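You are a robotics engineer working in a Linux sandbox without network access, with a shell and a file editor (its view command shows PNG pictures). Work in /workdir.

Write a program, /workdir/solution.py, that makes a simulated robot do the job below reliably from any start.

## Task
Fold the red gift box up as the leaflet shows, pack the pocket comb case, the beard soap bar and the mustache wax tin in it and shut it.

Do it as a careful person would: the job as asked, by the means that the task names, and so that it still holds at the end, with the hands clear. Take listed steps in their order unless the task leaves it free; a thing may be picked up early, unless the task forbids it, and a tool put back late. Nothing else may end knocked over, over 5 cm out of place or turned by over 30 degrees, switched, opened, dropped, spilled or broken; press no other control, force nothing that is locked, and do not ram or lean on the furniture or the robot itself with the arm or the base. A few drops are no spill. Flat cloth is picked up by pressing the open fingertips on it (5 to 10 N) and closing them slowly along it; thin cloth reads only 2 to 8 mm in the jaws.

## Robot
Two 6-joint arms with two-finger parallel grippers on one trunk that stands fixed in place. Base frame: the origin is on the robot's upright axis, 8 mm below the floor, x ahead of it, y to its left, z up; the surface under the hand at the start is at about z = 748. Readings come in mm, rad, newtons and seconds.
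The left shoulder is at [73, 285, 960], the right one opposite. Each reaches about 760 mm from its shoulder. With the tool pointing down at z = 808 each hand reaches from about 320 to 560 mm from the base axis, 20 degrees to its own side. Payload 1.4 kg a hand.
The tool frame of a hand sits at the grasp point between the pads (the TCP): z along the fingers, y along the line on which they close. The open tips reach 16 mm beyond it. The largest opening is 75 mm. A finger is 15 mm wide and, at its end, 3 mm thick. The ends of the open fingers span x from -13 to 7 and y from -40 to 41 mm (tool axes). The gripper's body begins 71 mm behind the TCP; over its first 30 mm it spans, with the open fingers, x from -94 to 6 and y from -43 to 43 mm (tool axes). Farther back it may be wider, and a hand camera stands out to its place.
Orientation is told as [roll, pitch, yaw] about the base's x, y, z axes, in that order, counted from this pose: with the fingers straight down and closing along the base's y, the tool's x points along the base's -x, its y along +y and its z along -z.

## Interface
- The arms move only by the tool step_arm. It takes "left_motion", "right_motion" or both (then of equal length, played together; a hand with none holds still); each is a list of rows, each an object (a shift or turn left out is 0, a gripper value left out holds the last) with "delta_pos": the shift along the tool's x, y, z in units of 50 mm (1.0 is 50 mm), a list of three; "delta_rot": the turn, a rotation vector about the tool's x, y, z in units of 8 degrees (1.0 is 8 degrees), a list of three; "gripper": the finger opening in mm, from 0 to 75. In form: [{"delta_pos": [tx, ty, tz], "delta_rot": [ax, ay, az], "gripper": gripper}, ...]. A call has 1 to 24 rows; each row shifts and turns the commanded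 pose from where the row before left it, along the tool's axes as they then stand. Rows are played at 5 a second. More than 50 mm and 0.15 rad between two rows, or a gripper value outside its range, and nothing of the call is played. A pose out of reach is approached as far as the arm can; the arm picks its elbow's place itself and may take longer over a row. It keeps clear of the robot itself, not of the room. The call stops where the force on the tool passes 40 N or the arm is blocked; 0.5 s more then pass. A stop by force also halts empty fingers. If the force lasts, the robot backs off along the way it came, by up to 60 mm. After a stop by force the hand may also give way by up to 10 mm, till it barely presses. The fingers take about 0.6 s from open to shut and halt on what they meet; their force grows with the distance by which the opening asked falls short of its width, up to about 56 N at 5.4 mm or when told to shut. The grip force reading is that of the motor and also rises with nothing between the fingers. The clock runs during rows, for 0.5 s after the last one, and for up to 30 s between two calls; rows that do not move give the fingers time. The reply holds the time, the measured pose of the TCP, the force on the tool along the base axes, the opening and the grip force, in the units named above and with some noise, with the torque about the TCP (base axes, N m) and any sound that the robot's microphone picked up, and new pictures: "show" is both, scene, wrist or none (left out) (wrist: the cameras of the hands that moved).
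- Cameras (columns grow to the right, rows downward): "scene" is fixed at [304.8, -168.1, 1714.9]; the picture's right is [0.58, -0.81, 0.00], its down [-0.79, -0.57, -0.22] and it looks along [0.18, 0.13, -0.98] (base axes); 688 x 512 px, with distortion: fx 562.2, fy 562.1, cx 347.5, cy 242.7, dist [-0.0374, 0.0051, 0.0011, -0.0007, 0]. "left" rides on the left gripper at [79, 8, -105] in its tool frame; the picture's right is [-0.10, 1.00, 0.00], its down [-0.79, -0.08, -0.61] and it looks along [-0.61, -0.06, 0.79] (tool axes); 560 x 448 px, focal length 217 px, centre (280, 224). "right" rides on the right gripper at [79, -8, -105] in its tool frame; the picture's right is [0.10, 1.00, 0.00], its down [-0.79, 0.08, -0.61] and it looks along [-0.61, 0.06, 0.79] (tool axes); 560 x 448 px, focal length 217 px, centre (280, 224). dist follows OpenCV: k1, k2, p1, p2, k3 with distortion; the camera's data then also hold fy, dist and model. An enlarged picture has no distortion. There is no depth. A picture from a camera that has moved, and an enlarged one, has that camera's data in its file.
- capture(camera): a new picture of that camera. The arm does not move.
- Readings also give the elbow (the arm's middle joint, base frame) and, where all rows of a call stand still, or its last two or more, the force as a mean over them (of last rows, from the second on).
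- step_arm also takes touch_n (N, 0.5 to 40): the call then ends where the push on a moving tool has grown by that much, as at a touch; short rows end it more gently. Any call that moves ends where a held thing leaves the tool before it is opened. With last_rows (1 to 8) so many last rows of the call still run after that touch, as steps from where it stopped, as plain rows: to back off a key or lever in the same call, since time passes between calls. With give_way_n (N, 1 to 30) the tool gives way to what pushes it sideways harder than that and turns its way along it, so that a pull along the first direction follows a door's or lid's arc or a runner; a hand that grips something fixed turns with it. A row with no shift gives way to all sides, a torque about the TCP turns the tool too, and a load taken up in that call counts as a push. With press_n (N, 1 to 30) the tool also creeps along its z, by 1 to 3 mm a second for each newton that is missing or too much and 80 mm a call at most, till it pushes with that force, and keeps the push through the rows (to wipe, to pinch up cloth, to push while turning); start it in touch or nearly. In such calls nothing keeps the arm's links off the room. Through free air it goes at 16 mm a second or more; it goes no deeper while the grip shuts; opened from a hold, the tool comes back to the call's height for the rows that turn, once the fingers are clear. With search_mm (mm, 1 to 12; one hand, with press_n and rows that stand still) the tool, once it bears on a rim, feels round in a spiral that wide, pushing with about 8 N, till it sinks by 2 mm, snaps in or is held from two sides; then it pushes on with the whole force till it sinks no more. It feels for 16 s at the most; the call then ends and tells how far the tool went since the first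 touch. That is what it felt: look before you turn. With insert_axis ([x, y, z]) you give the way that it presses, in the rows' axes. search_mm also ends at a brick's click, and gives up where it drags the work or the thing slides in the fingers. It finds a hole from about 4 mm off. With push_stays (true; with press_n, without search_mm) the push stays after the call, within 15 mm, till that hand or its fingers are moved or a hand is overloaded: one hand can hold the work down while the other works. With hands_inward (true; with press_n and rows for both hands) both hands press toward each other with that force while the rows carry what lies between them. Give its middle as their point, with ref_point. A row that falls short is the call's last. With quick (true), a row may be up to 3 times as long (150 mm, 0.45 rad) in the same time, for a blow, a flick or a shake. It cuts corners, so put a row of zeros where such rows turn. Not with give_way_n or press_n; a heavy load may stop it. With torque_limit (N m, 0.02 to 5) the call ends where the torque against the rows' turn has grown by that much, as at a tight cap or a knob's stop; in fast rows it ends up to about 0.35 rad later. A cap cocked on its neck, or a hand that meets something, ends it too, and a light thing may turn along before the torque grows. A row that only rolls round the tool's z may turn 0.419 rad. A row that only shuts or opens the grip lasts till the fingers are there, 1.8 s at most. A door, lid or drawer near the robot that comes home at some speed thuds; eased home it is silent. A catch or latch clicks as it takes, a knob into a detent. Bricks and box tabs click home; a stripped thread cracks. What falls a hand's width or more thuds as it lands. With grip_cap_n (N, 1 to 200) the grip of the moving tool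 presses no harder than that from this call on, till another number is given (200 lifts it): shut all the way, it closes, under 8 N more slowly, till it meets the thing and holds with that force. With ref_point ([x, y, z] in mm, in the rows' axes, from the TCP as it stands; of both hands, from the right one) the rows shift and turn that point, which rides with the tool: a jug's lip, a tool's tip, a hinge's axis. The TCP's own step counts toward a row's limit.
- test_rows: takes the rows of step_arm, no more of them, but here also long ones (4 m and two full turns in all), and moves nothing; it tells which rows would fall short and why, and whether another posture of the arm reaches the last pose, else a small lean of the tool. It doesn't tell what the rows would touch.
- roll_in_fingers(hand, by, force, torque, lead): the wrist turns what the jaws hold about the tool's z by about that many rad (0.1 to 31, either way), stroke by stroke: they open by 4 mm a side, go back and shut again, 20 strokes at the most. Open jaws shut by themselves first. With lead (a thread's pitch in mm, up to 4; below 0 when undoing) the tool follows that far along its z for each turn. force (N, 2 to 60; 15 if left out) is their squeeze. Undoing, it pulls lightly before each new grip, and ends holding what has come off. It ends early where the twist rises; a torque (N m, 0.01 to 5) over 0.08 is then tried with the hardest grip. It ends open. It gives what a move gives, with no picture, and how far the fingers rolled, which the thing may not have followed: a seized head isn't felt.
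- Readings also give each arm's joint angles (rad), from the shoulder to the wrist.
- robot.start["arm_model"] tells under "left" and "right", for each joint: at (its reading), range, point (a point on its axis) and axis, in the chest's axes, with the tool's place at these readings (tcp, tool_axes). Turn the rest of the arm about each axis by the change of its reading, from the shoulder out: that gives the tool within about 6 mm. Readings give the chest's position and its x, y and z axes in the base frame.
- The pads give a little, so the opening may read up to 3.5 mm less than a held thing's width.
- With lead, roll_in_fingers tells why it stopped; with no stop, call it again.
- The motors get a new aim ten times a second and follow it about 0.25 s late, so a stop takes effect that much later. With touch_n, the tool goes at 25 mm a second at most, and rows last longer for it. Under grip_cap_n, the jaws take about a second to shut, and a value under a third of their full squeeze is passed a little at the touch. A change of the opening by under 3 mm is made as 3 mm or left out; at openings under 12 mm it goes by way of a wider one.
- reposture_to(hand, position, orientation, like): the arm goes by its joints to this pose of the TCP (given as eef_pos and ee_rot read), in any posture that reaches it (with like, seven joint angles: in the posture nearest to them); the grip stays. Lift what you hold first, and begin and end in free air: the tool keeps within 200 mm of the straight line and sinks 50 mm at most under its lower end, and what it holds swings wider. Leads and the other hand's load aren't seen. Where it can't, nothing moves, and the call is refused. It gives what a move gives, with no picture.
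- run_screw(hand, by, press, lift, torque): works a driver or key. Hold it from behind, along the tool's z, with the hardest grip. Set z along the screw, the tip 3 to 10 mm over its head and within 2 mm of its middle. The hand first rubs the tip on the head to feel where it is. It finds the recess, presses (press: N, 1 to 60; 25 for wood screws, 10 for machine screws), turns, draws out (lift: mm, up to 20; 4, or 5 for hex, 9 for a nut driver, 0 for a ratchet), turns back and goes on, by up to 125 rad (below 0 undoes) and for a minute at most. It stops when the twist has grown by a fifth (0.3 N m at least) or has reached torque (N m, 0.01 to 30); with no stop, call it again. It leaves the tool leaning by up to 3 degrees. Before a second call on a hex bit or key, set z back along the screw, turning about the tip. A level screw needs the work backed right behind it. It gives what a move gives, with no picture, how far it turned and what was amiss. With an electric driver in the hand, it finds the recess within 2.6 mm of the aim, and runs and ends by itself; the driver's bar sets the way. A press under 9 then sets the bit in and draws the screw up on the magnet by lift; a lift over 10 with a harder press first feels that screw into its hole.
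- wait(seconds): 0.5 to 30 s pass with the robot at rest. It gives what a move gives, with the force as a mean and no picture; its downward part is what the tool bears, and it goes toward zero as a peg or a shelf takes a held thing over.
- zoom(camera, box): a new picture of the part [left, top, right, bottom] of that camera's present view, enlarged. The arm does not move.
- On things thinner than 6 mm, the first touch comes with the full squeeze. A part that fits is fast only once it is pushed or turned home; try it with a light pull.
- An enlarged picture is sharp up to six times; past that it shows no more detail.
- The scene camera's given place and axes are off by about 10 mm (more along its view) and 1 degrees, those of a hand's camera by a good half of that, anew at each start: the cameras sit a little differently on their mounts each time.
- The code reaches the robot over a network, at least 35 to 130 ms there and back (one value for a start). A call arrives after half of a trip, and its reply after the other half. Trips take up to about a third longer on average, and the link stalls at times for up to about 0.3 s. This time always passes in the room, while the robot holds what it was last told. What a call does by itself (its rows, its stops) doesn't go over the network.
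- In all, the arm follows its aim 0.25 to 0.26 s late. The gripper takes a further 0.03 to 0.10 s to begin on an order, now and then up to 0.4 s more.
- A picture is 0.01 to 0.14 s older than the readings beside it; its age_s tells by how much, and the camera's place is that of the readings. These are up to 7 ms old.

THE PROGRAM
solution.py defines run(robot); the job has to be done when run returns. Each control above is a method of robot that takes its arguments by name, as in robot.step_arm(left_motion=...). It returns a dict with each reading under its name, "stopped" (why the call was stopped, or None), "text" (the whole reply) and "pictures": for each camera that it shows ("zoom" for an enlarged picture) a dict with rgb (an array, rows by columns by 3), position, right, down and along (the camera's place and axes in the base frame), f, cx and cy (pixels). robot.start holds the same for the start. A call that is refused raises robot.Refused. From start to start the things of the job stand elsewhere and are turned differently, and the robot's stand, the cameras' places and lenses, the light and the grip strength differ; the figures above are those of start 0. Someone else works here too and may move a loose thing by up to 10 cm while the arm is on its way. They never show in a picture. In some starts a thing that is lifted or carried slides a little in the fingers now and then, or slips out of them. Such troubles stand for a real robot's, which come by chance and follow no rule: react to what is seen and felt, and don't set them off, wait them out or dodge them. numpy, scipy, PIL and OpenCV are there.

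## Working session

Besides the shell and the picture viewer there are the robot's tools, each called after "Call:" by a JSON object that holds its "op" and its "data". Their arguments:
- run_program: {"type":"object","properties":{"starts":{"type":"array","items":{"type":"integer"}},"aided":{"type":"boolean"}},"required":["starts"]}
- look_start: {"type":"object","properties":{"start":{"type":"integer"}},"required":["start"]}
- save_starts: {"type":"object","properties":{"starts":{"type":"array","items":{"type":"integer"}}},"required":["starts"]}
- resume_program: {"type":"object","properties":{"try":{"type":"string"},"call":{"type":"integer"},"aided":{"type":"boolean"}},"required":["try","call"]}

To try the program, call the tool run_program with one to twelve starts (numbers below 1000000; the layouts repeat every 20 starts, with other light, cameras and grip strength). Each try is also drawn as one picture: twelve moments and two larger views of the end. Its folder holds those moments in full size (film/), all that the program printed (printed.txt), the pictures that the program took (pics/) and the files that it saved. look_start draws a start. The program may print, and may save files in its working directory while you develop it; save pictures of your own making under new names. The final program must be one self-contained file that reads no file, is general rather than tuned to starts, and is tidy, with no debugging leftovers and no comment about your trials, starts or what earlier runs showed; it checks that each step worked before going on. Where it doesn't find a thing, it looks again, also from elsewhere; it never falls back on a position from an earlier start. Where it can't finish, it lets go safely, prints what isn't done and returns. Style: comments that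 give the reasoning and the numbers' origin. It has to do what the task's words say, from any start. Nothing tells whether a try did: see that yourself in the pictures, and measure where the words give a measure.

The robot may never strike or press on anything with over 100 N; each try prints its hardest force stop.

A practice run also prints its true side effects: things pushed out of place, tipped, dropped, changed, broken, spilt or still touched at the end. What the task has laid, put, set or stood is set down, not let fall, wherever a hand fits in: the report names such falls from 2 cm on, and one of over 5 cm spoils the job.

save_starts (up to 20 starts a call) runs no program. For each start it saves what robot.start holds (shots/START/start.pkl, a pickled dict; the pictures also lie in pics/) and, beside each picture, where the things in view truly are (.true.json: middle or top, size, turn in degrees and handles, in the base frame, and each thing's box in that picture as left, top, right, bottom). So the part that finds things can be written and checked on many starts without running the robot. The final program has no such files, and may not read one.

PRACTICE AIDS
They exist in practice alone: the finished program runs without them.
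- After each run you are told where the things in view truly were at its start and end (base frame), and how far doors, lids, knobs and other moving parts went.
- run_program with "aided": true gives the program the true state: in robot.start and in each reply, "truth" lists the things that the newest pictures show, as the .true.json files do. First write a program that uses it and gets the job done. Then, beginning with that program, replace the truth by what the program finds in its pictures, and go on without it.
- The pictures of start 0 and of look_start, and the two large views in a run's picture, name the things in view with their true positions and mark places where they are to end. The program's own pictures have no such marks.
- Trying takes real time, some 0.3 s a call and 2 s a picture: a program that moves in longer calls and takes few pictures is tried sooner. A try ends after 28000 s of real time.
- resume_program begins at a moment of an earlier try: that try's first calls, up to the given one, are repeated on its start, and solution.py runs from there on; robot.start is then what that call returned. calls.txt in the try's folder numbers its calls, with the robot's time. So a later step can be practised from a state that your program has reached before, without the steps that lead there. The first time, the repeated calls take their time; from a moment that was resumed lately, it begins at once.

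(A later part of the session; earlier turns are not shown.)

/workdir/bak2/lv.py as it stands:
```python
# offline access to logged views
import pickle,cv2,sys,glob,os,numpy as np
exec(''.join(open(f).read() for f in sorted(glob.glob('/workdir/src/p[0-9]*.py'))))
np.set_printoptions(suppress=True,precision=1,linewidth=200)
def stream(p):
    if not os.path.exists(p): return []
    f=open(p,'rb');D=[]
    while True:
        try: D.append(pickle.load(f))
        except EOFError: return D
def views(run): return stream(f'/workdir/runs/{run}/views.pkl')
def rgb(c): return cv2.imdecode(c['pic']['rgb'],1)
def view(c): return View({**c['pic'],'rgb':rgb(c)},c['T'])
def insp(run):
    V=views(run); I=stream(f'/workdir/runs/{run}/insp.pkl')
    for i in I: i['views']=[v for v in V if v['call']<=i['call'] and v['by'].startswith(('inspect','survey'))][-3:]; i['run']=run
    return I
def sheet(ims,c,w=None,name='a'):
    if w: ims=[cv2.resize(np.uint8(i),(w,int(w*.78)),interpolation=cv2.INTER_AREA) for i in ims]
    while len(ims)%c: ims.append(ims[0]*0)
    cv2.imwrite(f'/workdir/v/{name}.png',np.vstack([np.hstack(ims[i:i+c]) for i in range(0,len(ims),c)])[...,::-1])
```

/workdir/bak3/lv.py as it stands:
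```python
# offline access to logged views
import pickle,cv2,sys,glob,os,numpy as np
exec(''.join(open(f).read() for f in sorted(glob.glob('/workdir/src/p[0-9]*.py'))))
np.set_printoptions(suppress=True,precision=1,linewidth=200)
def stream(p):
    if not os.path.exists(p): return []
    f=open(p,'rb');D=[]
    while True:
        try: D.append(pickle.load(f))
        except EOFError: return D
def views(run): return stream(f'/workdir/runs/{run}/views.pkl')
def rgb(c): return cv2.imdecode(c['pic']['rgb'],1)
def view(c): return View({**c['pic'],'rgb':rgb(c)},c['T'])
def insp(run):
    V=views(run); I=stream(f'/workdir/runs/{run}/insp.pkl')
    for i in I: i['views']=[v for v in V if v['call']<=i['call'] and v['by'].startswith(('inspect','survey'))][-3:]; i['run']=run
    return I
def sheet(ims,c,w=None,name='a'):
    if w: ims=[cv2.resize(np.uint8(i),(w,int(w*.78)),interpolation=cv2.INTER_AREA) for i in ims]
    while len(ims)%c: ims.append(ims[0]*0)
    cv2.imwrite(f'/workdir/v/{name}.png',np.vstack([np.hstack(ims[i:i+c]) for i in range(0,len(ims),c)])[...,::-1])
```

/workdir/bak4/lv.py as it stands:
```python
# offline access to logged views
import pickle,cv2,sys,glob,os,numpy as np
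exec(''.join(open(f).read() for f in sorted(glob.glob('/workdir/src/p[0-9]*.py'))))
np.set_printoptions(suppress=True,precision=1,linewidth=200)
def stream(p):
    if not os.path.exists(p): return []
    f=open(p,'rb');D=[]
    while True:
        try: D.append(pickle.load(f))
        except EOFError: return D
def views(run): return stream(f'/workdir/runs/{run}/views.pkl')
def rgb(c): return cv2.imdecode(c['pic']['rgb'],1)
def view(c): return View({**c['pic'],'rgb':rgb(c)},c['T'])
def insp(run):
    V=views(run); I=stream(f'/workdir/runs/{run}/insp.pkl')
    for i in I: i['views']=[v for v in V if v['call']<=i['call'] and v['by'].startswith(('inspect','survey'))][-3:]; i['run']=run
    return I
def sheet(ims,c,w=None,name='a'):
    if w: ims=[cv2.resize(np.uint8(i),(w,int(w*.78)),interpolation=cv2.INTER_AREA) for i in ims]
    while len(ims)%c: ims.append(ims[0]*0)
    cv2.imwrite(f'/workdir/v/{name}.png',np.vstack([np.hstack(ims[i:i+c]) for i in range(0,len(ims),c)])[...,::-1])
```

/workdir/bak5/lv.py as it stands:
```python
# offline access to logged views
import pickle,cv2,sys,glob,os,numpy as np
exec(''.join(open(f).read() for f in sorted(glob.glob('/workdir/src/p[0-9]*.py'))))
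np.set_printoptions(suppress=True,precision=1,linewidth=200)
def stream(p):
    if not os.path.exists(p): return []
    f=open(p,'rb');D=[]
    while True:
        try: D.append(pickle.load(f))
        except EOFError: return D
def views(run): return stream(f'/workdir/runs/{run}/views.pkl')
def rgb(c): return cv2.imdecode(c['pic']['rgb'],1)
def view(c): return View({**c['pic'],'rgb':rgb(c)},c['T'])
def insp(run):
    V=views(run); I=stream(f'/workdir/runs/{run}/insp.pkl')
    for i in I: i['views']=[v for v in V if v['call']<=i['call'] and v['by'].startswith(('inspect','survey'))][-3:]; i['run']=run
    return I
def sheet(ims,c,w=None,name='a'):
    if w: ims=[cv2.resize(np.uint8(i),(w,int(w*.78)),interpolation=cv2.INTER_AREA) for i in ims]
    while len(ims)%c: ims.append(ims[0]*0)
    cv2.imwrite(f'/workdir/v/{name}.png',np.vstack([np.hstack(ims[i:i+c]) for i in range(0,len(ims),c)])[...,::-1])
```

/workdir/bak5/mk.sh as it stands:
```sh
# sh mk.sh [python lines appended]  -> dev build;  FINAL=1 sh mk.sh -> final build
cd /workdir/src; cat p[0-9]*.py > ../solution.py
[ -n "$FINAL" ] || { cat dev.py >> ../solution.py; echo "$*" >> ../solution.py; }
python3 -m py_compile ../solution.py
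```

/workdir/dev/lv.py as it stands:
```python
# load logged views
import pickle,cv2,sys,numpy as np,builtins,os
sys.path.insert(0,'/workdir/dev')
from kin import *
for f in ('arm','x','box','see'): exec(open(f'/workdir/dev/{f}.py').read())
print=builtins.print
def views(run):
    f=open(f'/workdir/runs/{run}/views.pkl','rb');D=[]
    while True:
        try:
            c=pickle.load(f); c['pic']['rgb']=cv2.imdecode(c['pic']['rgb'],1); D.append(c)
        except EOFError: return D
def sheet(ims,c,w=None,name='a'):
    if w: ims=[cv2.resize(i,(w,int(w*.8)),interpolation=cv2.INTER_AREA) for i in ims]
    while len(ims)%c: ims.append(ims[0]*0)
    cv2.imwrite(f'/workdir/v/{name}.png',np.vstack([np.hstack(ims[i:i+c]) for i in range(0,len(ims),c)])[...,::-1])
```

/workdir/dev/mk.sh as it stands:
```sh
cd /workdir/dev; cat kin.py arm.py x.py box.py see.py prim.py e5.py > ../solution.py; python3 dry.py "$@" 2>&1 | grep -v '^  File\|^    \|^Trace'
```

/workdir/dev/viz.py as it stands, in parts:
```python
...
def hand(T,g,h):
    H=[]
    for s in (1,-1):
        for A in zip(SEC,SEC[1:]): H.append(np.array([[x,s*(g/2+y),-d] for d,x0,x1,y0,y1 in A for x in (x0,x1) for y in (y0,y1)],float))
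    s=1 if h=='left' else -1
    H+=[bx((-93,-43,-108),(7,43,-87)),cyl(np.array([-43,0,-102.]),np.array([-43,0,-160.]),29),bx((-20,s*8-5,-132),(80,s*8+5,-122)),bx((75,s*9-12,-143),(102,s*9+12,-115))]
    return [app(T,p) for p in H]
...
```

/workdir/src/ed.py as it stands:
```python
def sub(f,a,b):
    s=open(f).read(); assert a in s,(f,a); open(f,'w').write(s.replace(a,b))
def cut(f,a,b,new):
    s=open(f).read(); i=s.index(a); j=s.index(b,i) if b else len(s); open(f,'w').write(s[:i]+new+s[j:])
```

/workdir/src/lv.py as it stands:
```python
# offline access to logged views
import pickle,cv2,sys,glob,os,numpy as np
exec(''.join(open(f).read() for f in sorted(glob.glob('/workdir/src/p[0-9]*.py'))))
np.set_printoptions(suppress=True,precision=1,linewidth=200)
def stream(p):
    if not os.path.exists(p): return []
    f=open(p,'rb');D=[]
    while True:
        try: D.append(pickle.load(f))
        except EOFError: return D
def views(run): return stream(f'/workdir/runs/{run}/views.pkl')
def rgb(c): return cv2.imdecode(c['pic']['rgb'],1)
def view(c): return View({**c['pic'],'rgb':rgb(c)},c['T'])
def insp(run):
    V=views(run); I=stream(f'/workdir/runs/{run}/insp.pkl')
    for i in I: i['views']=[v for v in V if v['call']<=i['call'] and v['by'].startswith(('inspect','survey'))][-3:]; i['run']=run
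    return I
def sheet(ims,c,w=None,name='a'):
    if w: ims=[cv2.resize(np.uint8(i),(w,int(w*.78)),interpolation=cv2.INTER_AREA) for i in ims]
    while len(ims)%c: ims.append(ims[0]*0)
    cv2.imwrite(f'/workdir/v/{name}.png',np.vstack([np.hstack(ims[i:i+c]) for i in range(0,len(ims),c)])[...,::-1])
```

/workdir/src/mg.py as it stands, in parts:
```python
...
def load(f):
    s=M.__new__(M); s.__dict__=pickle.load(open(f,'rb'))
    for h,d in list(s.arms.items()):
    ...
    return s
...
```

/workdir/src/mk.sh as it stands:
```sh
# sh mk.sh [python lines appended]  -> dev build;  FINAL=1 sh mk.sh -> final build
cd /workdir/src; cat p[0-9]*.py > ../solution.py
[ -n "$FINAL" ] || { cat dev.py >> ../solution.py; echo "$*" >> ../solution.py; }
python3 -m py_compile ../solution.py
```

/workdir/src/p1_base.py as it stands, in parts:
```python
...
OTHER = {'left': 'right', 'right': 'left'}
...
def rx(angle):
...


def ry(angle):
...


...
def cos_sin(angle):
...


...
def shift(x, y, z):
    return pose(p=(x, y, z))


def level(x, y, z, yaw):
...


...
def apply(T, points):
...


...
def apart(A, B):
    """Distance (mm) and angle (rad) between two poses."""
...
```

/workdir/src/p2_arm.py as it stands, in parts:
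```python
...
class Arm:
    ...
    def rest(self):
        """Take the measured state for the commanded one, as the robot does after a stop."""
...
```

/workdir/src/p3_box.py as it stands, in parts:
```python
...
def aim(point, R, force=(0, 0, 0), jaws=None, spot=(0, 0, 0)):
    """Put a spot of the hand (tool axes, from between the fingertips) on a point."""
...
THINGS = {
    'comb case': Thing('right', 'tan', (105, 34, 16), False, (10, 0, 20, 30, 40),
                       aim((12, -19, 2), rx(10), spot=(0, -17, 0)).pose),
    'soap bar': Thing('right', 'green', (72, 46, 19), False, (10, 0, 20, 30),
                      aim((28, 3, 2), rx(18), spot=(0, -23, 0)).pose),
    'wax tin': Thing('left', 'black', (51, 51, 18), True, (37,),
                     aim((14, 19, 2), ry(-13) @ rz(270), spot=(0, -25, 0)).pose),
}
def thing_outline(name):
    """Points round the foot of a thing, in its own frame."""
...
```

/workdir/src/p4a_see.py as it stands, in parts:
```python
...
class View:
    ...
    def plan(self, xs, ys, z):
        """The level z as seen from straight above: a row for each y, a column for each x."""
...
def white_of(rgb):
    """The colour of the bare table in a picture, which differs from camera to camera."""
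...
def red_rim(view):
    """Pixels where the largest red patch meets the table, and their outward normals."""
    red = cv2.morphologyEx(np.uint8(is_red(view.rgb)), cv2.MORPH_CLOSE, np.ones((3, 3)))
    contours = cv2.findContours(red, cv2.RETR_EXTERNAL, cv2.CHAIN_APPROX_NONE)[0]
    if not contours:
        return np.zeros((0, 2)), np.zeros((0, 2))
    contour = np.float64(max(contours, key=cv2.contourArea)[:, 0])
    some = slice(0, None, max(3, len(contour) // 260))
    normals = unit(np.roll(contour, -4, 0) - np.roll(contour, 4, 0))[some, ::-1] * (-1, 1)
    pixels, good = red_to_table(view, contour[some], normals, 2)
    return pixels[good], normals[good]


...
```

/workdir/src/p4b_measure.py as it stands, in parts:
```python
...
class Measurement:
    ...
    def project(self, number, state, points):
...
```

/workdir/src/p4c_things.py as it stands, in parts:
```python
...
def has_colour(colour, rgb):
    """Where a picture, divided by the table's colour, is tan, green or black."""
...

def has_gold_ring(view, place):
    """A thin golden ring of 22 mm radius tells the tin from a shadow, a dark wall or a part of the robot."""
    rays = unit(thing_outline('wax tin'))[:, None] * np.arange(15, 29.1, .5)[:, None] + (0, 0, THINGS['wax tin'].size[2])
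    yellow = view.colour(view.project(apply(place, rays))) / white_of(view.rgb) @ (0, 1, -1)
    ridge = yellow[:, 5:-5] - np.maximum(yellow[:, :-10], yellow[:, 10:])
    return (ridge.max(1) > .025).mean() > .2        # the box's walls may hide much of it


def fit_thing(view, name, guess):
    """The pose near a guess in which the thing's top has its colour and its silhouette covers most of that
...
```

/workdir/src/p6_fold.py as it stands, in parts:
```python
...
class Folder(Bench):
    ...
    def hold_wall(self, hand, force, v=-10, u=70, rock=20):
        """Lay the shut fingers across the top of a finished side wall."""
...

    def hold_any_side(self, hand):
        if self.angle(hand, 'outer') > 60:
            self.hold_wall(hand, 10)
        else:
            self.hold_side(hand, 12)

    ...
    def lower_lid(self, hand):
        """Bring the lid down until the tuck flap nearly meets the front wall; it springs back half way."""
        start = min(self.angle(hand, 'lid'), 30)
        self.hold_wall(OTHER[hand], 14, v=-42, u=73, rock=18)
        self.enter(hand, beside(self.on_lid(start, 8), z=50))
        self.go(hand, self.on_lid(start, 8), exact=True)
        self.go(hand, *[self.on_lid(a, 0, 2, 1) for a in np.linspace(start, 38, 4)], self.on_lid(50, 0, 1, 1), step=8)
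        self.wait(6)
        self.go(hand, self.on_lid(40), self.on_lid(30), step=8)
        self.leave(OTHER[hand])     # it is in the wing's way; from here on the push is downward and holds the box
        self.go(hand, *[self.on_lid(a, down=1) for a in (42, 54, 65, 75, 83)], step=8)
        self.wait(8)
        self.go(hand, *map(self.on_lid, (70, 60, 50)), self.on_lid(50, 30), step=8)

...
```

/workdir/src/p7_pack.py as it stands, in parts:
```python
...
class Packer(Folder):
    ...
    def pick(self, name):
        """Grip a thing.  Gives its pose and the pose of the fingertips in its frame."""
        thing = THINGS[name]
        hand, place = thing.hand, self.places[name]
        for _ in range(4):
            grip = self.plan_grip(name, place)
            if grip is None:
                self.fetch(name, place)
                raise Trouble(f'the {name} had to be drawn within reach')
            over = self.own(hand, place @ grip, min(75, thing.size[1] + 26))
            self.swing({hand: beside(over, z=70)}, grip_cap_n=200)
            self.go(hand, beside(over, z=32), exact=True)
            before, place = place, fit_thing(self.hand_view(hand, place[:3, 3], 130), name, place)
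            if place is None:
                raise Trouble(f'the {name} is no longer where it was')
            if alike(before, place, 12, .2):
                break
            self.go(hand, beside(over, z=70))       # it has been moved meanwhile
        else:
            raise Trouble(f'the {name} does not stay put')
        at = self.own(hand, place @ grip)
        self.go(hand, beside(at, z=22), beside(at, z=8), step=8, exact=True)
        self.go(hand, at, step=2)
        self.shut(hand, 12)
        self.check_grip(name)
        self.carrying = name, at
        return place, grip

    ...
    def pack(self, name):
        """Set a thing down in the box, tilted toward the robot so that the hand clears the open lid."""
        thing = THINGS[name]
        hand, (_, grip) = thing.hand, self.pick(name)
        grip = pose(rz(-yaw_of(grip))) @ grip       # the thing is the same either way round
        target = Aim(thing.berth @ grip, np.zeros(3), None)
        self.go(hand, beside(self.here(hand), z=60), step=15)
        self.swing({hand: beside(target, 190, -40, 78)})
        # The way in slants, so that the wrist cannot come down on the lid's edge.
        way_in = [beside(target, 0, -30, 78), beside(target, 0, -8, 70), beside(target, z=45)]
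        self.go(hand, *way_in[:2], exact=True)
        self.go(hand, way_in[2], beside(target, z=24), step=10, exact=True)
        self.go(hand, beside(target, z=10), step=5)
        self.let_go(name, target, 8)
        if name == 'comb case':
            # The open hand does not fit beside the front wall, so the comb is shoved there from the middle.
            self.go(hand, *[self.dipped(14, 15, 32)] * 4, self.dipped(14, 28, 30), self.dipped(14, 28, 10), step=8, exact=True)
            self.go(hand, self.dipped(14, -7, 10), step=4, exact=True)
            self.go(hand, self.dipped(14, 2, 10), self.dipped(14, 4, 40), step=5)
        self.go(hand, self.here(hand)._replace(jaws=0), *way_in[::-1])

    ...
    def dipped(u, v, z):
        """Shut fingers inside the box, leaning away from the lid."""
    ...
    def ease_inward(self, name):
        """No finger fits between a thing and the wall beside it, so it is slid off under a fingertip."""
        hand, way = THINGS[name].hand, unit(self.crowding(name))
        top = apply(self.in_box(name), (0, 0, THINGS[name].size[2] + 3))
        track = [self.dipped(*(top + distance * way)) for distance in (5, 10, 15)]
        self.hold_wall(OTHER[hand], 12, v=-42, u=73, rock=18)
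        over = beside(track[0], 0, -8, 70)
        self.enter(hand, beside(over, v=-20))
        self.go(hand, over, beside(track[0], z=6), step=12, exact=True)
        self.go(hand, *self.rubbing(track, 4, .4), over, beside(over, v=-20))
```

View /workdir/v/a.png

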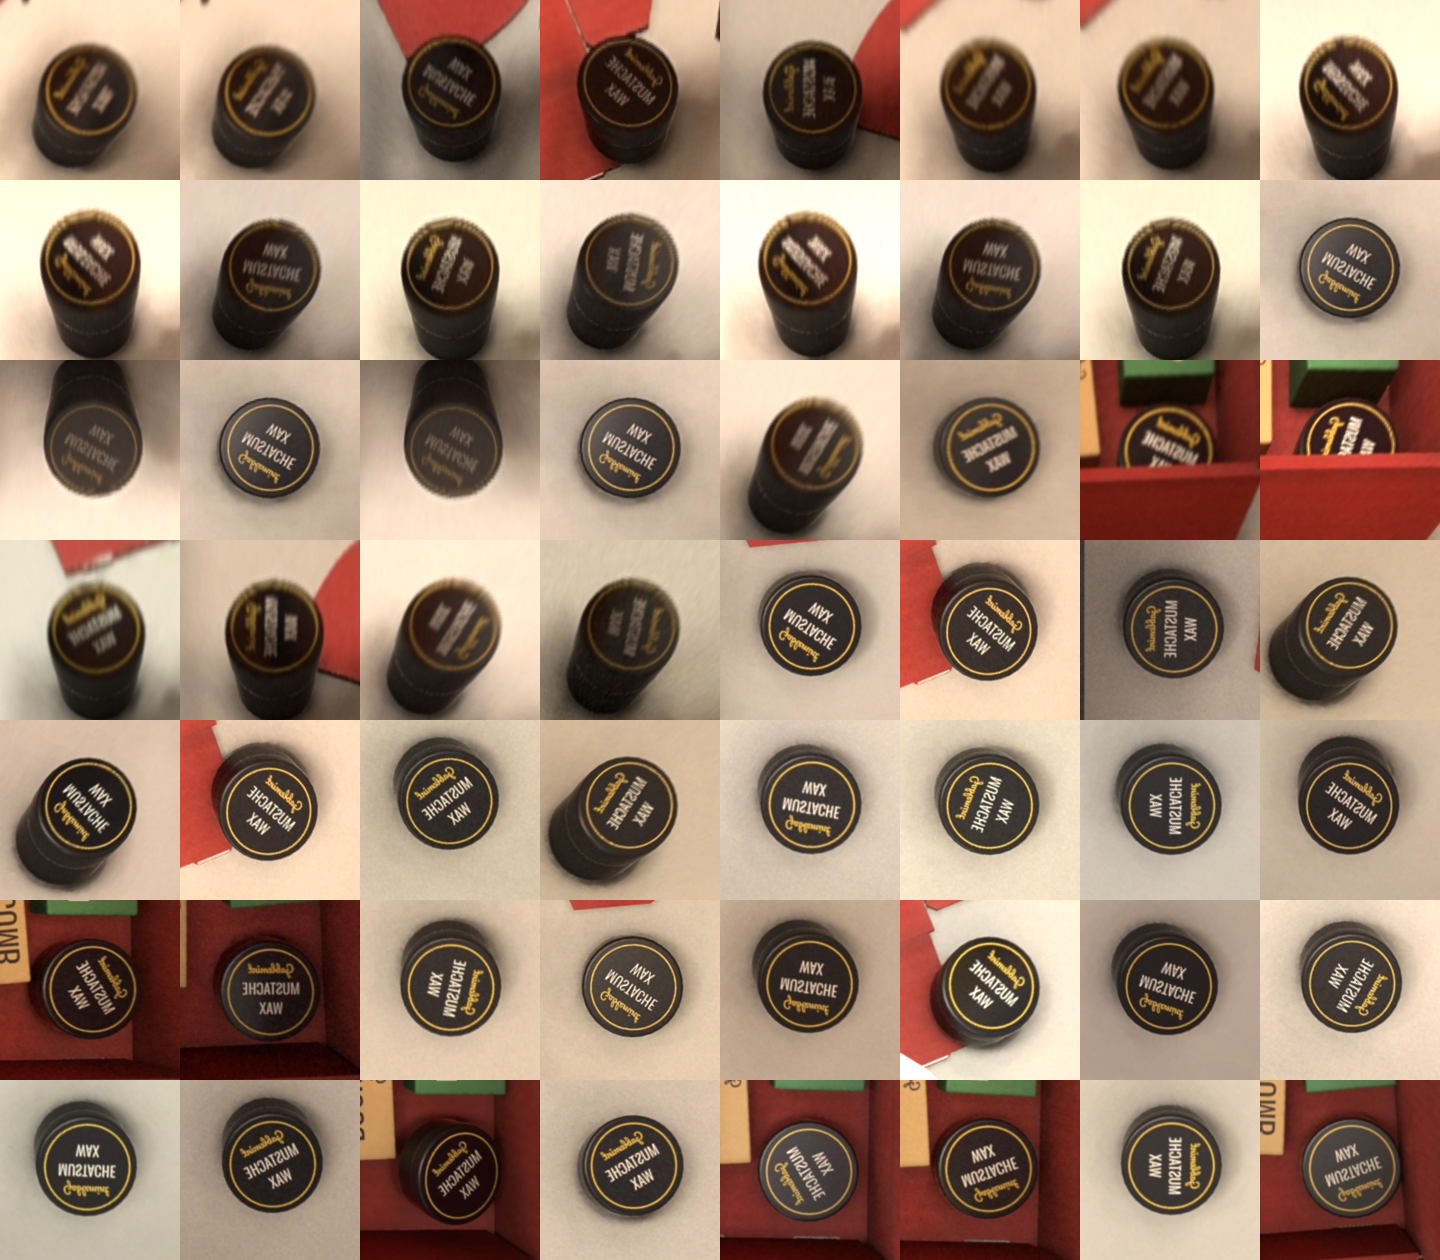

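```bash
cd /workdir/src; cat > e2.py <<'E'
from lv import *
D=pickle.load(open('/workdir/dev/tins.pkl','rb'))
def ring(view, guess, R=22, thr=.025, W=2.5):
    (x, y, z), steps = guess[:3, 3], np.arange(-55, 55.1, .5)
    yellow = view.plan(x + steps, y + steps, z + 18) / white_of(view.rgb) @ (0, 1, -1)
    def at(radius, angle):
        i, j = np.int32(np.round(50 + 2 * radius * np.array(cos_sin(angle))))
        return yellow[j:j + 121, i:i + 121]
    share = np.mean([np.clip((at(R, a) - np.maximum(at(R-W, a), at(R+W, a))) / thr, 0, 1) for a in range(0, 360, 6)], 0)
    _, best, _, (i, j) = cv2.minMaxLoc(cv2.GaussianBlur(share,(0,0),1))
    return best, shift(x + steps[i + 50], y + steps[j + 50], z)
rng=np.random.default_rng(0); R=[]
for c in D:
    v=view(c); A=c['A']; g=A@shift(*rng.uniform(-8,8,2),0)
    p=fit_thing(v,'wax tin',g); b,q=ring(v,g)
    neg=max(ring(v,A@shift(*(np.array(cos_sin(a))*r),0))[0] for a,r in zip(range(0,360,60),(75,110)*3))
    R.append((c['cam']=='scene',99 if p is None else norm((p-A)[:2,3]),norm((q-A)[:2,3]),b,neg,c['run'],c['call']))
for cam in 0,1:
    S=[r for r in R if r[0]==cam]; X=np.array([r[1:5] for r in S])
    print('scene' if cam else 'hand'); np.set_printoptions(precision=2); print(np.percentile(X,[0,2,10,50,90,98,100],axis=0).T)
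    print([(round(r[2],1),round(r[3],2),r[5],r[6]) for r in sorted(S,key=lambda r:-r[2])[:5]])
    print([(round(r[2],1),round(r[3],2),r[5],r[6]) for r in sorted(S,key=lambda r:r[3])[:7]])
    print([(round(r[4],2),r[5],r[6]) for r in sorted(S,key=lambda r:-r[4])[:5]])
E
time OMP_NUM_THREADS=1 python3 e2.py | sed 's/np.float64//g'
```

```text
hand
[[ 0.54  0.63  1.35  3.53 11.14 99.   99.  ]
 [ 0.36  0.71  1.24  2.77  5.52 13.29 23.46]
 [ 0.31  0.32  0.42  0.6   0.77  0.83  0.89]
 [ 0.11  0.12  0.12  0.15  0.24  0.28  0.34]]
[((23.5), 0.31, '124_start41', 880), ((20.1), 0.31, '124_start41', 920), ((16.4), 0.32, '124_start41', 883), ((12.7), 0.43, '124_start41', 874), ((10.6), 0.39, '124_start41', 904)]
[((23.5), 0.31, '124_start41', 880), ((20.1), 0.31, '124_start41', 920), ((16.4), 0.32, '124_start41', 883), ((9.8), 0.32, '124_start41', 925), ((1.7), 0.33, '124_start63', 1015), ((6.4), 0.34, '124_start57', 982), ((5.9), 0.36, '124_start57', 1014)]
[(0.34, '124_start41', 874), (0.33, '124_start41', 916), (0.32, '118_start39', 114), (0.27, '117_start23', 82), (0.27, '124_start41', 920)]
scene
[[ 0.12  0.48  1.14  3.22  5.03  6.11 99.  ]
 [ 0.15  0.34  0.94  2.42  3.71  4.35  5.16]
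 [ 0.42  0.54  0.66  0.7   0.72  0.72  0.73]
 [ 0.11  0.12  0.13  0.18  0.27  0.3   0.36]]
[((5.2), 0.52, '107_start35', 937), ((4.7), 0.71, '107_start28', 68), ((4.6), 0.66, '111_start31', 136), ((4.4), 0.71, '111_start28', 69), ((4.4), 0.7, '107_start36', 111)]
[((0.8), 0.42, '118_start20', 1046), ((3.7), 0.43, '107_start23', 1058), ((2.2), 0.5, '124_start41', 850), ((2.3), 0.51, '124_start41', 892), ((5.2), 0.52, '107_start35', 937), ((0.9), 0.53, '118_start37', 982), ((3.1), 0.55, '122_start47', 144)]
[(0.36, '117_start23', 987), (0.35, '121_start36', 933), (0.33, '124_start40', 920), (0.32, '118_start24', 915), (0.3, '124_start40', 978)]
real	0m31.529s
user	0m31.301s
sys	0m0.224s
```

```bash
cd /workdir/src; cat > e3.py <<'E'
from lv import *
D=pickle.load(open('/workdir/dev/tins.pkl','rb'))
ims=[];jm=[]
for c in D:
    if (c['run'][-2:],c['call']) in (('41',880),('41',883),('41',874),('41',925),('63',1015),('57',982),('41',850),('20',1046)):
        v=view(c); A=c['A']; g=np.arange(-45,45,.5); p=v.plan(A[0,3]+g,A[1,3]+g,A[2,3]+18)
        ims.append(p*1.3); y=p/white_of(v.rgb)@(0,1,-1); jm.append(np.dstack([y*1500+60]*3)); print(c['run'],c['call'],c['cam'])
sheet([np.uint8(np.clip(i,0,255)) for i in ims+jm],len(ims))
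E
OMP_NUM_THREADS=1 python3 e3.py;  sed -n '/-- fold_right_side/,/-- make_room/p' /workdir/runs/124_start41*/o.txt
```

```text
118_start20 1046 scene
124_start41 850 scene
124_start41 874 left
124_start41 880 right
124_start41 883 right
124_start41 925 right
124_start57 982 left
124_start63 1015 left
-- fold_right_side 711
761 pack c mv[  1 -11   0]
  in comb [ 12 -15 177]
804 pack s mv[0 3 0]
  in soap [ 25  30 179]
  find err wax tin [-2.6 -4.8]
847 pack w mv[6 1 0] sh0.72
  find err wax tin [-0.7  5.2]
  in wax  [-52  25  90]
-- pack_things 883
  in comb [  9 -19 177]
  in soap [  26   30 -179]
  find err wax tin [-0.3  5.8]
  in wax  [-52  26  90]
948 ease_inward w
  in wax  [-35  24  90]
-- make_room_for_flaps 951
```

View /workdir/v/a.png

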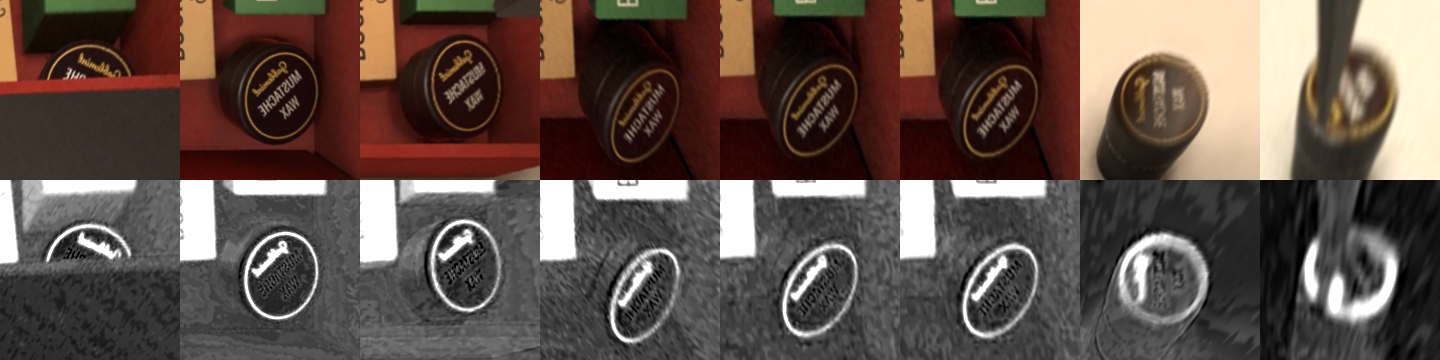

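```bash
cd /workdir/src; cat > e2.py <<'E'
from lv import *
D=pickle.load(open('/workdir/dev/tins.pkl','rb'))
def ring(view, guess, R=22, thr=.025, W=3.5, tol=5, dark=1, sig=3):
    (x, y, z), steps = guess[:3, 3], np.arange(-50, 50.1, .5)
    lid = view.plan(x + steps, y + steps, z + 18) / white_of(view.rgb)
    yellow = lid @ (0, 1, -1)
    peak = cv2.dilate(yellow, cv2.getStructuringElement(cv2.MORPH_ELLIPSE,(tol,tol)))
    def at(im,radius, angle):
        i, j = np.int32(np.round(56 + 2 * radius * np.array(cos_sin(angle))))
        return im[j:j + 89, i:i + 89]
    share = np.mean([(at(peak,R, a) - np.maximum(at(yellow,R-W, a), at(yellow,R+W, a)) > thr) & (at(lid[...,1],R-W,a)<dark) for a in range(0, 360, 6)], 0)
    _, best, _, (i, j) = cv2.minMaxLoc(cv2.GaussianBlur(share,(0,0),sig))
    return share[j,i], shift(x + steps[i + 56], y + steps[j + 56], z)
VS=[(c,view(c)) for c in D if c['cam']!='scene' or c['call']>800]
for kw in dict(),dict(dark=.5),dict(dark=.5,thr=.035),dict(dark=.5,thr=.035,tol=7,W=4.5),dict(dark=.5,thr=.035,R=22.7),dict(dark=.5,thr=.035,R=21.3):
  rng=np.random.default_rng(0); R=[]; print(kw)
  for c,v in VS:
    A=c['A']; g=A@shift(*rng.uniform(-8,8,2),0)
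    b,q=ring(v,g,**kw)
    neg=max(ring(v,A@shift(*(np.array(cos_sin(a))*r),0),**kw)[0] for a,r in zip(range(0,360,90),(75,110)*2))
    R.append((c['cam']=='scene',0,norm((q-A)[:2,3]),b,neg,c['run'][-2:],c['call']))
  for cam in 0,1:
    S=[r for r in R if r[0]==cam]; X=np.array([r[2:5] for r in S]); np.set_printoptions(precision=2)
    print(' ',np.percentile(X[:,0],[50,90,98,100]),np.percentile(X[:,1],[0,2,10,50]),np.percentile(X[:,2],[90,98,100]),[(round(r[2],1),round(r[3],2),r[5],r[6]) for r in sorted(S,key=lambda r:r[3])[:3]])
E
time OMP_NUM_THREADS=1 python3 e2.py | sed 's/np.float64//g'
```

```text
{}
  [ 2.59  5.51 10.24 22.65] [0.32 0.41 0.64 0.97] [0.18 0.32 0.4 ] [((22.6), (0.32), '41', 920), ((9.3), (0.38), '41', 880), ((7.4), (0.4), '41', 925)]
  [1.51 3.53 4.22 4.27] [0.42 0.6  1.   1.  ] [0.27 0.33 0.35] [((0.4), (0.42), '20', 1046), ((3.7), (0.5), '23', 1058), ((2.2), (0.6), '41', 850)]
{'dark': 0.5}
  [ 2.59  5.51  9.95 10.59] [0.33 0.41 0.62 0.97] [0.18 0.27 0.4 ] [((9.0), (0.33), '41', 920), ((9.3), (0.38), '41', 880), ((7.4), (0.4), '41', 925)]
  [1.51 3.53 4.26 4.6 ] [0.42 0.6  1.   1.  ] [0.23 0.27 0.28] [((0.4), (0.42), '20', 1046), ((3.7), (0.5), '23', 1058), ((2.2), (0.6), '41', 850)]
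{'dark': 0.5, 'thr': 0.035}
  [ 2.47  5.73 10.85 22.23] [0.27 0.37 0.55 0.9 ] [0.1  0.27 0.33] [((8.5), (0.27), '41', 880), ((22.2), (0.32), '41', 920), ((7.7), (0.37), '41', 883)]
  [1.53 3.53 4.27 7.35] [0.42 0.55 1.   1.  ] [0.22 0.25 0.27] [((0.4), (0.42), '20', 1046), ((7.3), (0.48), '23', 1058), ((2.2), (0.55), '41', 850)]
{'dark': 0.5, 'thr': 0.035, 'tol': 7, 'W': 4.5}
  [ 2.42  5.6  10.24 12.07] [0.4  0.43 0.79 0.97] [0.15 0.28 0.37] [((9.4), (0.4), '41', 880), ((9.5), (0.4), '41', 920), ((10.6), (0.43), '41', 862)]
  [1.53 3.59 4.57 7.35] [0.42 0.58 0.98 0.98] [0.24 0.28 0.28] [((0.8), (0.42), '20', 1046), ((7.3), (0.5), '23', 1058), ((2.6), (0.58), '41', 850)]
{'dark': 0.5, 'thr': 0.035, 'R': 22.7}
  [ 2.8   5.78 10.09 21.2 ] [0.23 0.41 0.47 0.67] [0.1  0.27 0.35] [((9.0), (0.23), '41', 920), ((21.2), (0.25), '41', 880), ((7.2), (0.4), '41', 883)]
  [ 1.53  3.64  5.12 10.86] [0.42 0.5  0.97 1.  ] [0.21 0.25 0.27] [((0.5), (0.42), '20', 1046), ((8.3), (0.48), '23', 1058), ((10.9), (0.5), '41', 850)]
{'dark': 0.5, 'thr': 0.035, 'R': 21.3}
  [ 2.47  5.73 12.5  22.11] [0.33 0.38 0.72 0.97] [0.1  0.27 0.33] [((19.6), (0.33), '41', 880), ((22.1), (0.35), '41', 920), ((8.7), (0.37), '41', 883)]
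  [1.51 3.53 4.26 6.55] [0.43 0.62 0.98 1.  ] [0.22 0.25 0.27] [((1.2), (0.43), '20', 1046), ((6.6), (0.57), '23', 1058), ((3.3), (0.62), '41', 850)]
real	0m41.922s
user	0m41.388s
sys	0m0.528s
```

```bash
cd /workdir/src; cat > e.py <<'E'
from ed import *
cut('p4c_things.py','def has_gold_ring',None,'''def fit_tin(view, guess):
    """The tin's side and a hand's shadow are as dark as its lid, so it is located by the thin golden
    ring of 21.5 mm radius that is printed on it.  Every place within 22 mm of the guess is tried."""
    (x, y, z), steps = guess[:3, 3], np.arange(-50, 50.1, .5)
    lid = view.plan(x + steps, y + steps, z + THINGS['wax tin'].size[2]) / white_of(view.rgb)
    yellow, dark = lid @ (0, 1, -1), lid[..., 1] < .5
    widened = cv2.dilate(yellow, cv2.getStructuringElement(cv2.MORPH_ELLIPSE, (7, 7)))

    def at(image, radius, angle):
        i, j = np.int32(np.round(56 + 2 * radius * np.array(cos_sin(angle))))
        return image[j:j + 89, i:i + 89]

    share = np.mean([(at(widened, 21.5, a) > np.maximum(at(yellow, 17, a), at(yellow, 26, a)) + .035) & at(dark, 17, a)
                     for a in range(0, 360, 6)], 0)
    i, j = cv2.minMaxLoc(cv2.GaussianBlur(share, (0, 0), 3))[3]
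    # A third of the ring will do, for the box's walls may hide the rest.
    return shift(x + steps[i + 56], y + steps[j + 56], z) if share[j, i] > 1 / 3 else None


def fit_thing(view, name, guess):
    """The pose near a guess in which the thing's top has its colour and its silhouette covers most of that
    colour, or None if it is not there.  Its sides may be too dark to tell."""
    thing, foot = THINGS[name], thing_outline(name)
    if thing.round:
        return fit_tin(view, guess)
    top = foot + (0, 0, thing.size[2])
    whole, rgb = np.vstack([foot, top]), view.rgb / white_of(view.rgb)
    brush = np.ones((int(7 * view.focal / apart(view.T, guess)[0]) | 1,) * 2)       # 7 mm, to paint out the print
    coloured = cv2.morphologyEx(np.uint8(has_colour(thing.colour, rgb)), cv2.MORPH_CLOSE, brush) > 0

    def cover(T, points):
        hull = cv2.convexHull(np.int32(np.clip(view.project(apply(T, points)), -2000, 2000) * 8))
        return cv2.fillConvexPoly(np.zeros(coloured.shape, np.uint8), hull, 1, shift=3) > 0

    def score(T):
        return coloured[cover(T, whole)].sum() - 2 * (~coloured[cover(T, top)]).sum()

    place = guess
    for step in 4, 2, 1, .4:
        moves = [level(*(sign * step * axis)) for axis in np.eye(4)[[0, 1, 3]] for sign in (1, -1)]
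        while score(trial := max((place @ move for move in moves), key=score)) > score(place):
            place = trial
    face, inside = cover(place, top), cover(place, whole)
    around = (cv2.dilate(np.uint8(inside), brush, iterations=3) > 0) & ~inside
    fits = face.any() and around.any() and coloured[face].mean() >= .75 and coloured[around].mean() <= .45
    return place if fits else None

''')
sub('p7_pack.py','''        thing = THINGS[name]
        hand, (_, grip) = thing.hand, self.pick(name)
        grip = pose''','''        thing = THINGS[name]
        self.hold_corner(OTHER[thing.hand])     # the box slides more easily than the things in it
        hand, (_, grip) = thing.hand, self.pick(name)
        grip = pose''')
sub('p7_pack.py','self.hold_wall(OTHER[hand], 12, v=-42, u=73, rock=18)','self.hold_corner(OTHER[hand])')
sub('p6_fold.py','self.hold_wall(OTHER[hand], 14, v=-42, u=73, rock=18)','self.hold_corner(OTHER[hand])')
sub('p6_fold.py','''    def hold_any_side(''','''    def hold_corner(self, hand):
        """At the wall's front end the hand leaves room for the lid and for the other hand."""
        self.hold_wall(hand, 14, v=-42, u=73, rock=18)

    def hold_any_side(''')
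E
python3 e.py; sh mk.sh "RESUME=('124_start','fold_right_side'); UNTIL='make_room_for_flaps'"; for s in 41 56 57 40 55; do grep -h 'fold_right_side' /workdir/runs/124_start$s*/o.txt; done; OMP_NUM_THREADS=1 python3 tt.py "124*" csw
```

```text
-- fold_right_side 711
-- fold_right_side 809
-- fold_right_side 867
-- fold_right_side 798
-- fold_right_side 876
89 3.4 9.5 [(10.3, '41', 909), (10.4, '41', 867), (11.0, '41', 916), (11.3, '41', 862), (11.3, '41', 904), (99, '63', 1046), (99, '63', 1046)]
214 2.4 3.8 [(4.7, '48', 727), (5.0, '48', 46), (5.0, '48', 777), (5.1, '55', 162), (5.1, '55', 879), (5.5, '48', 43), (5.5, '48', 711)]
```

```bash
cd /workdir/src; ls -d /workdir/runs/12[34]* | head -4; cat > e3.py <<'E'
from lv import *
ims=[]
for c in views('124_start63'):
    if c['call']==1046:
        t=c['truth'].get('mustache wax tin'); v=view(c); A=c['G']@level(*t['centre'][:2],t['foot_top_z'][0],0); print(c['cam'],c['by'],t,fit_thing(v,'wax tin',A)); ims.append(rgb(c))
sheet(ims,1)
E
OMP_NUM_THREADS=1 python3 e3.py;  sed -n '/-- fold_right_side/,/-- make_room/p' /workdir/runs/124_start63*/o.txt
```

```text
/workdir/runs/123_start42
/workdir/runs/124_start40
/workdir/runs/124_start41
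/workdir/runs/124_start44
left pick:12 {'name': 'mustache wax tin', 'centre': [375.0, 165.0, 754.0], 'size': [51.0, 51.0, 18.0], 'yaw': 133.0, 'tilt': 0, 'foot_top_z': [745.0, 763.0]} [[  1.    0.    0.  381.7]
 [  0.    1.    0.  160. ]
 [  0.    0.    1.  743.7]
 [  0.    0.    0.    1. ]]
-- fold_right_side 917
962 pack c mv[ 2 -5  0]
  in comb [  18  -22 -172]
1002 pack s sh0.72
  in soap [ 31  25 179]
  !! 1030 pack:10 stopped in row 7 (left hand): the held thing left the tool
pack the wax tin: stopped in row 7 (left hand): the held thing left the tool; the commanded pose is now the measured one
1036 pack w sh0.72
1076 pack w mv[5 1 0]
  in wax  [-43  17  89]
-- pack_things 1079
  in comb [  15  -29 -177]
  in soap [ 31  26 179]
  in wax  [-43  17  89]
-- make_room_for_flaps 1088
```

Call:
{"op": "resume_program", "data": {"try": "124_start41", "call": 711, "aided": true}}

```text
start 41: the program ran to its end; ended at 1458 s after 172 calls; force stops 0; side effects: none; picture: runs/125_start41/film.png
truly, at the start (base frame, mm): red gift box middle [290.0, -95.0, 735.0], turned -98.0 degrees; pocket comb case middle [489.0, -337.0, 742.0], turned -169.0 degrees; red gift box inside top [294.0, -96.0, 736.0], turned -98.0 degrees; beard soap bar middle [489.0, -420.0, 744.0], turned 154.0 degrees; mustache wax tin middle [392.0, 210.0, 743.0], turned 49.0 degrees; red gift box left outer wall middle [307.0, 21.0, 735.0], turned to -0.0 degrees (shut 90.0, open 0.0); red gift box left front ear middle [223.0, 26.0, 735.0], turned to -0.0 degrees (shut 90.0, open 0.0); red gift box left wall top middle [311.0, 52.0, 735.0], turned to 0.0 degrees (shut 90.0, open 0.0); red gift box left inner wall middle [315.0, 83.0, 735.0], turned to 0.0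 degrees (shut 90.0, open 0.0); red gift box right back ear middle [357.0, -216.0, 735.0], turned to 0.0 degrees (shut 90.0, open 0.0); red gift box front wall middle [206.0, -84.0, 735.0], turned to 0.0 degrees (shut 90.0, open 0.0); red gift box left back ear middle [388.0, 2.0, 735.0], turned to 0.0 degrees (shut 90.0, open 0.0); red gift box right lid wing middle [445.0, -220.0, 735.0], turned to 0.0 degrees (shut 90.0, open 0.0); red gift box right inner wall middle [265.0, -273.0, 735.0], turned to 0.0 degrees (shut 90.0, open 0.0); red gift box right wall top middle [269.0, -243.0, 735.0], turned to 0.0 degrees (shut 90.0, open 0.0); red gift box back wall middle [374.0, -107.0, 735.0], turned to -0.0 degrees (shut 90.0, open 0.0)
truly, at the end (base frame, mm): red gift box middle [396.0, 0.0, 735.0], turned -91.0 degrees; pocket comb case middle [368.0, -12.0, 744.0], turned -94.0 degrees; red gift box inside top [400.0, 0.0, 736.0], turned -91.0 degrees; beard soap bar middle [419.0, -26.0, 746.0], turned -91.0 degrees; mustache wax tin middle [413.0, 39.0, 753.0], turned 135.0 degrees; red gift box left lid wing middle [456.0, 100.0, 850.0], turned to -0.1 degrees (shut 90.0, open 0.0); red gift box right lid wing middle [451.0, -103.0, 850.0], turned to 0.5 degrees (shut 90.0, open 0.0); red gift box left wall top middle [398.0, 86.0, 793.0], turned to 95.0 degrees (shut 90.0, open 0.0); red gift box right wall top middle [394.0, -86.0, 793.0], turned to 91.7 degrees (shut 90.0, open 0.0); red gift box left front ear middle [367.0, 87.0, 763.0], turned to 89.7 degrees (shut 90.0, open 0.0); red gift box right front ear middle [363.0, -85.0, 763.0], turned to 89.5 degrees (shut 90.0, open 0.0); red gift box left outer wall middle [399.0, 88.0, 765.0], turned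 to 89.6 degrees (shut 90.0, open 0.0); red gift box right outer wall middle [394.0, -89.0, 765.0], turned to 89.6 degrees (shut 90.0, open 0.0); red gift box left inner wall middle [398.0, 83.0, 764.0], turned to 84.3 degrees (shut 90.0, open 0.0); red gift box right inner wall middle [394.0, -84.0, 765.0], turned to 88.7 degrees (shut 90.0, open 0.0); red gift box left back ear middle [430.0, 85.0, 763.0], turned to 89.8 degrees (shut 90.0, open 0.0)
truly, parts that move: red gift box left outer wall turns from 90 (shut) to 0 (open) degrees: -0 at the start, -0.3 to 90.5 on the way, 89.6 at the end; red gift box left front ear turns from 90 (shut) to 0 (open) degrees: -0 at the start, -26.9 to 158 on the way, 89.7 at the end; red gift box left wall top turns from 90 (shut) to 0 (open) degrees: 0 at the start, -0.4 to 96 on the way, 95 at the end; red gift box left inner wall turns from 90 (shut) to 0 (open) degrees: 0 at the start, 0 to 105 on the way, 84.3 at the end; red gift box right back ear turns from 90 (shut) to 0 (open) degrees: 0 at the start, -29.7 to 158.3 on the way, 89.5 at the end; red gift box front wall turns from 90 (shut) to 0 (open) degrees: 0 at the start, 0 to 151.8 on the way, 89.5 at the end; red gift box left back ear turns from 90 (shut) to 0 (open) degrees: 0 at the start, -27.6 to 163.9 on the way, 89.8 at the end; red gift box right lid wing turns from 90 (shut) to 0 (open) degrees: 0 at the start, 0 to 0.6 on the way, 0.5 at the end
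```

```bash
cd /workdir/runs/125_start41; cat o.txt; grep -E ' (pack|let_go)' trace.txt | cut -c1-170; cd /workdir/src; cat > e3.py <<'E'
from lv import *
V=views(sys.argv[1]); c=[c for c in V if c['cam']=='scene'][-1]; print(c['truth'].get('mustache wax tin'))
sheet([rgb(c)],1)
E
python3 e3.py 125_start41
```

```text
770 pack c
  in comb [ 13 -26 178]
817 pack s
  in soap [  25   21 -179]
870 pack w
  in wax  [-39  18  91]
-- pack_things 873
  in comb [ 12 -27 177]
  in soap [  25   21 -179]
  in wax  [-39  18  91]
-- make_room_for_flaps 882
real 226 s
739 pack:7 R[338.   97.6  65.7] g33 F[ 0  1 -1]  comb[-1 -2 -3] t1
743 pack:11 R[ 11.5 -12.2  80.6] g33 F[ 1 -1  0]  comb[-3  1 -3] t10
748 pack:12 R[11.8 -4.1 32.5] g33 F[-2  3 -1]  comb[-2  0 -3] t10
749 pack:13 R[11.6 -3.5 21.1] g33 F[-1  1  0]  comb[-2 -1 -3] t10
750 let_go:4 R[15.2 -6.5  9.2] g33 F[0 0 3]  comb[-2  0 -4] t9
751 let_go:6 R[14.1 -5.2  9.5] g41 F[0 0 0] 
752 let_go:7 R[12.7 -3.9 38.2] g41 F[ 0 -1 -2] 
757 pack:17 R[15.1 29.5 11.1] g0 F[-2  2  0] 
762 pack:18 R[14.4 -5.3 10.2] g0 F[1 1 2] 
763 pack:19 R[15.1  1.3 36.8] g0 F[ 1 -1 -1] 
764 pack:20 R[ 14.2 -32.8  87.3] g0 F[-1  1  0] 
770 pack c
797 pack:7 R[413.6  96.4  60.8] g46 F[ 0  0 -1]  soap[-7 -1 -7] t0
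803 pack:11 R[27.4 16.3 84.6] g46 F[ 0  0 -2]  soap[-8 -1 -8] t18
806 pack:12 R[25.8 22.8 38.7] g46 F[0 0 0]  soap[-7 -1 -7] t18
807 pack:13 R[30.4 22.  23.3] g46 F[0 0 0]  soap[-7 -1 -8] t18
808 let_go:4 R[31.2 21.5 11.6] g46 F[1 0 2]  soap[-6 -1 -7] t18
809 let_go:6 R[30.3 24.3 13.3] g54 F[0 0 0] 
810 let_go:7 R[30.9 24.3 42.4] g54 F[0 0 0] 
811 pack:20 R[28.4 -2.3 96.1] g0 F[-2  2 -1] 
817 pack s
848 pack:7 L[351.   17.9  67.9] g50 F[ 1  0 -1]  wax [ 4  3 -5] t1
854 pack:11 L[35.4 14.  85.8] g50 F[-2  1  0]  wax [ 2  0 -5] t12
859 pack:12 L[33.  20.8 41.1] g50 F[ 0  1 -2]  wax [ 2  0 -5] t12
860 pack:13 L[35.2 18.8 30.1] g50 F[ 2 -3  4]  wax [ 2  0 -5] t13
861 let_go:4 L[34.5 18.9 29. ] g50 F[ 3 -6 13]  wax [ 2  1 -6] t14
862 let_go:6 L[37.3 19.  31. ] g58 F[ 2 -6 12] 
863 let_go:7 L[37.4 20.1 38.8] g58 F[ 0  0 -1]  Ri=89 Rt=92
864 pack:20 L[35.7 -4.9 93.5] g0 F[0 1 0] 
870 pack w
-- pack_things 873
{'name': 'mustache wax tin', 'centre': [413.0, 39.0, 753.0], 'size': [51.0, 51.0, 18.0], 'yaw': 135.0, 'tilt': 20, 'foot_top_z': [733.0, 774.0]}
```

View /workdir/v/a.png

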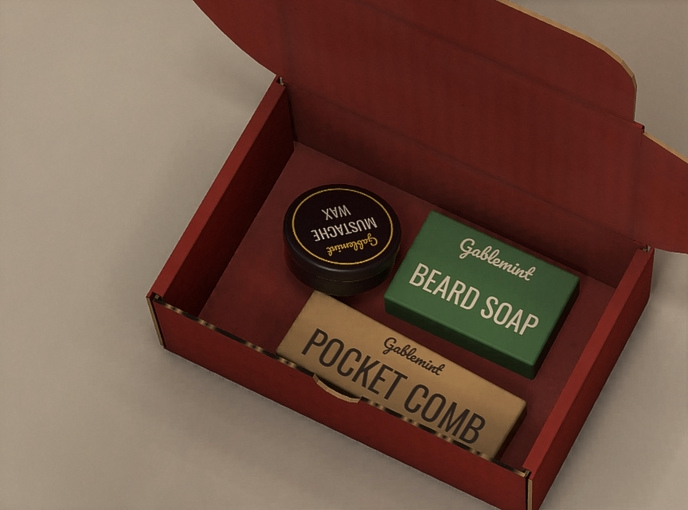

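```bash
cd /workdir/src; cat > e.py <<'E'
from ed import *
sub('p3_box.py','aim((28, 3, 2), rx(18)','aim((34, 3, 2), rx(18)')
sub('p3_box.py','aim((14, 19, 2), ry(-13)','aim((18, 19, 2), ry(-13)')
sub('p7_pack.py','self.dipped(14, -7, 10)','self.dipped(14, -8, 10)')
E
python3 e.py; sh mk.sh "RESUME=('124_start','fold_right_side'); UNTIL='make_room_for_flaps'"
```

```text
(no output)
```

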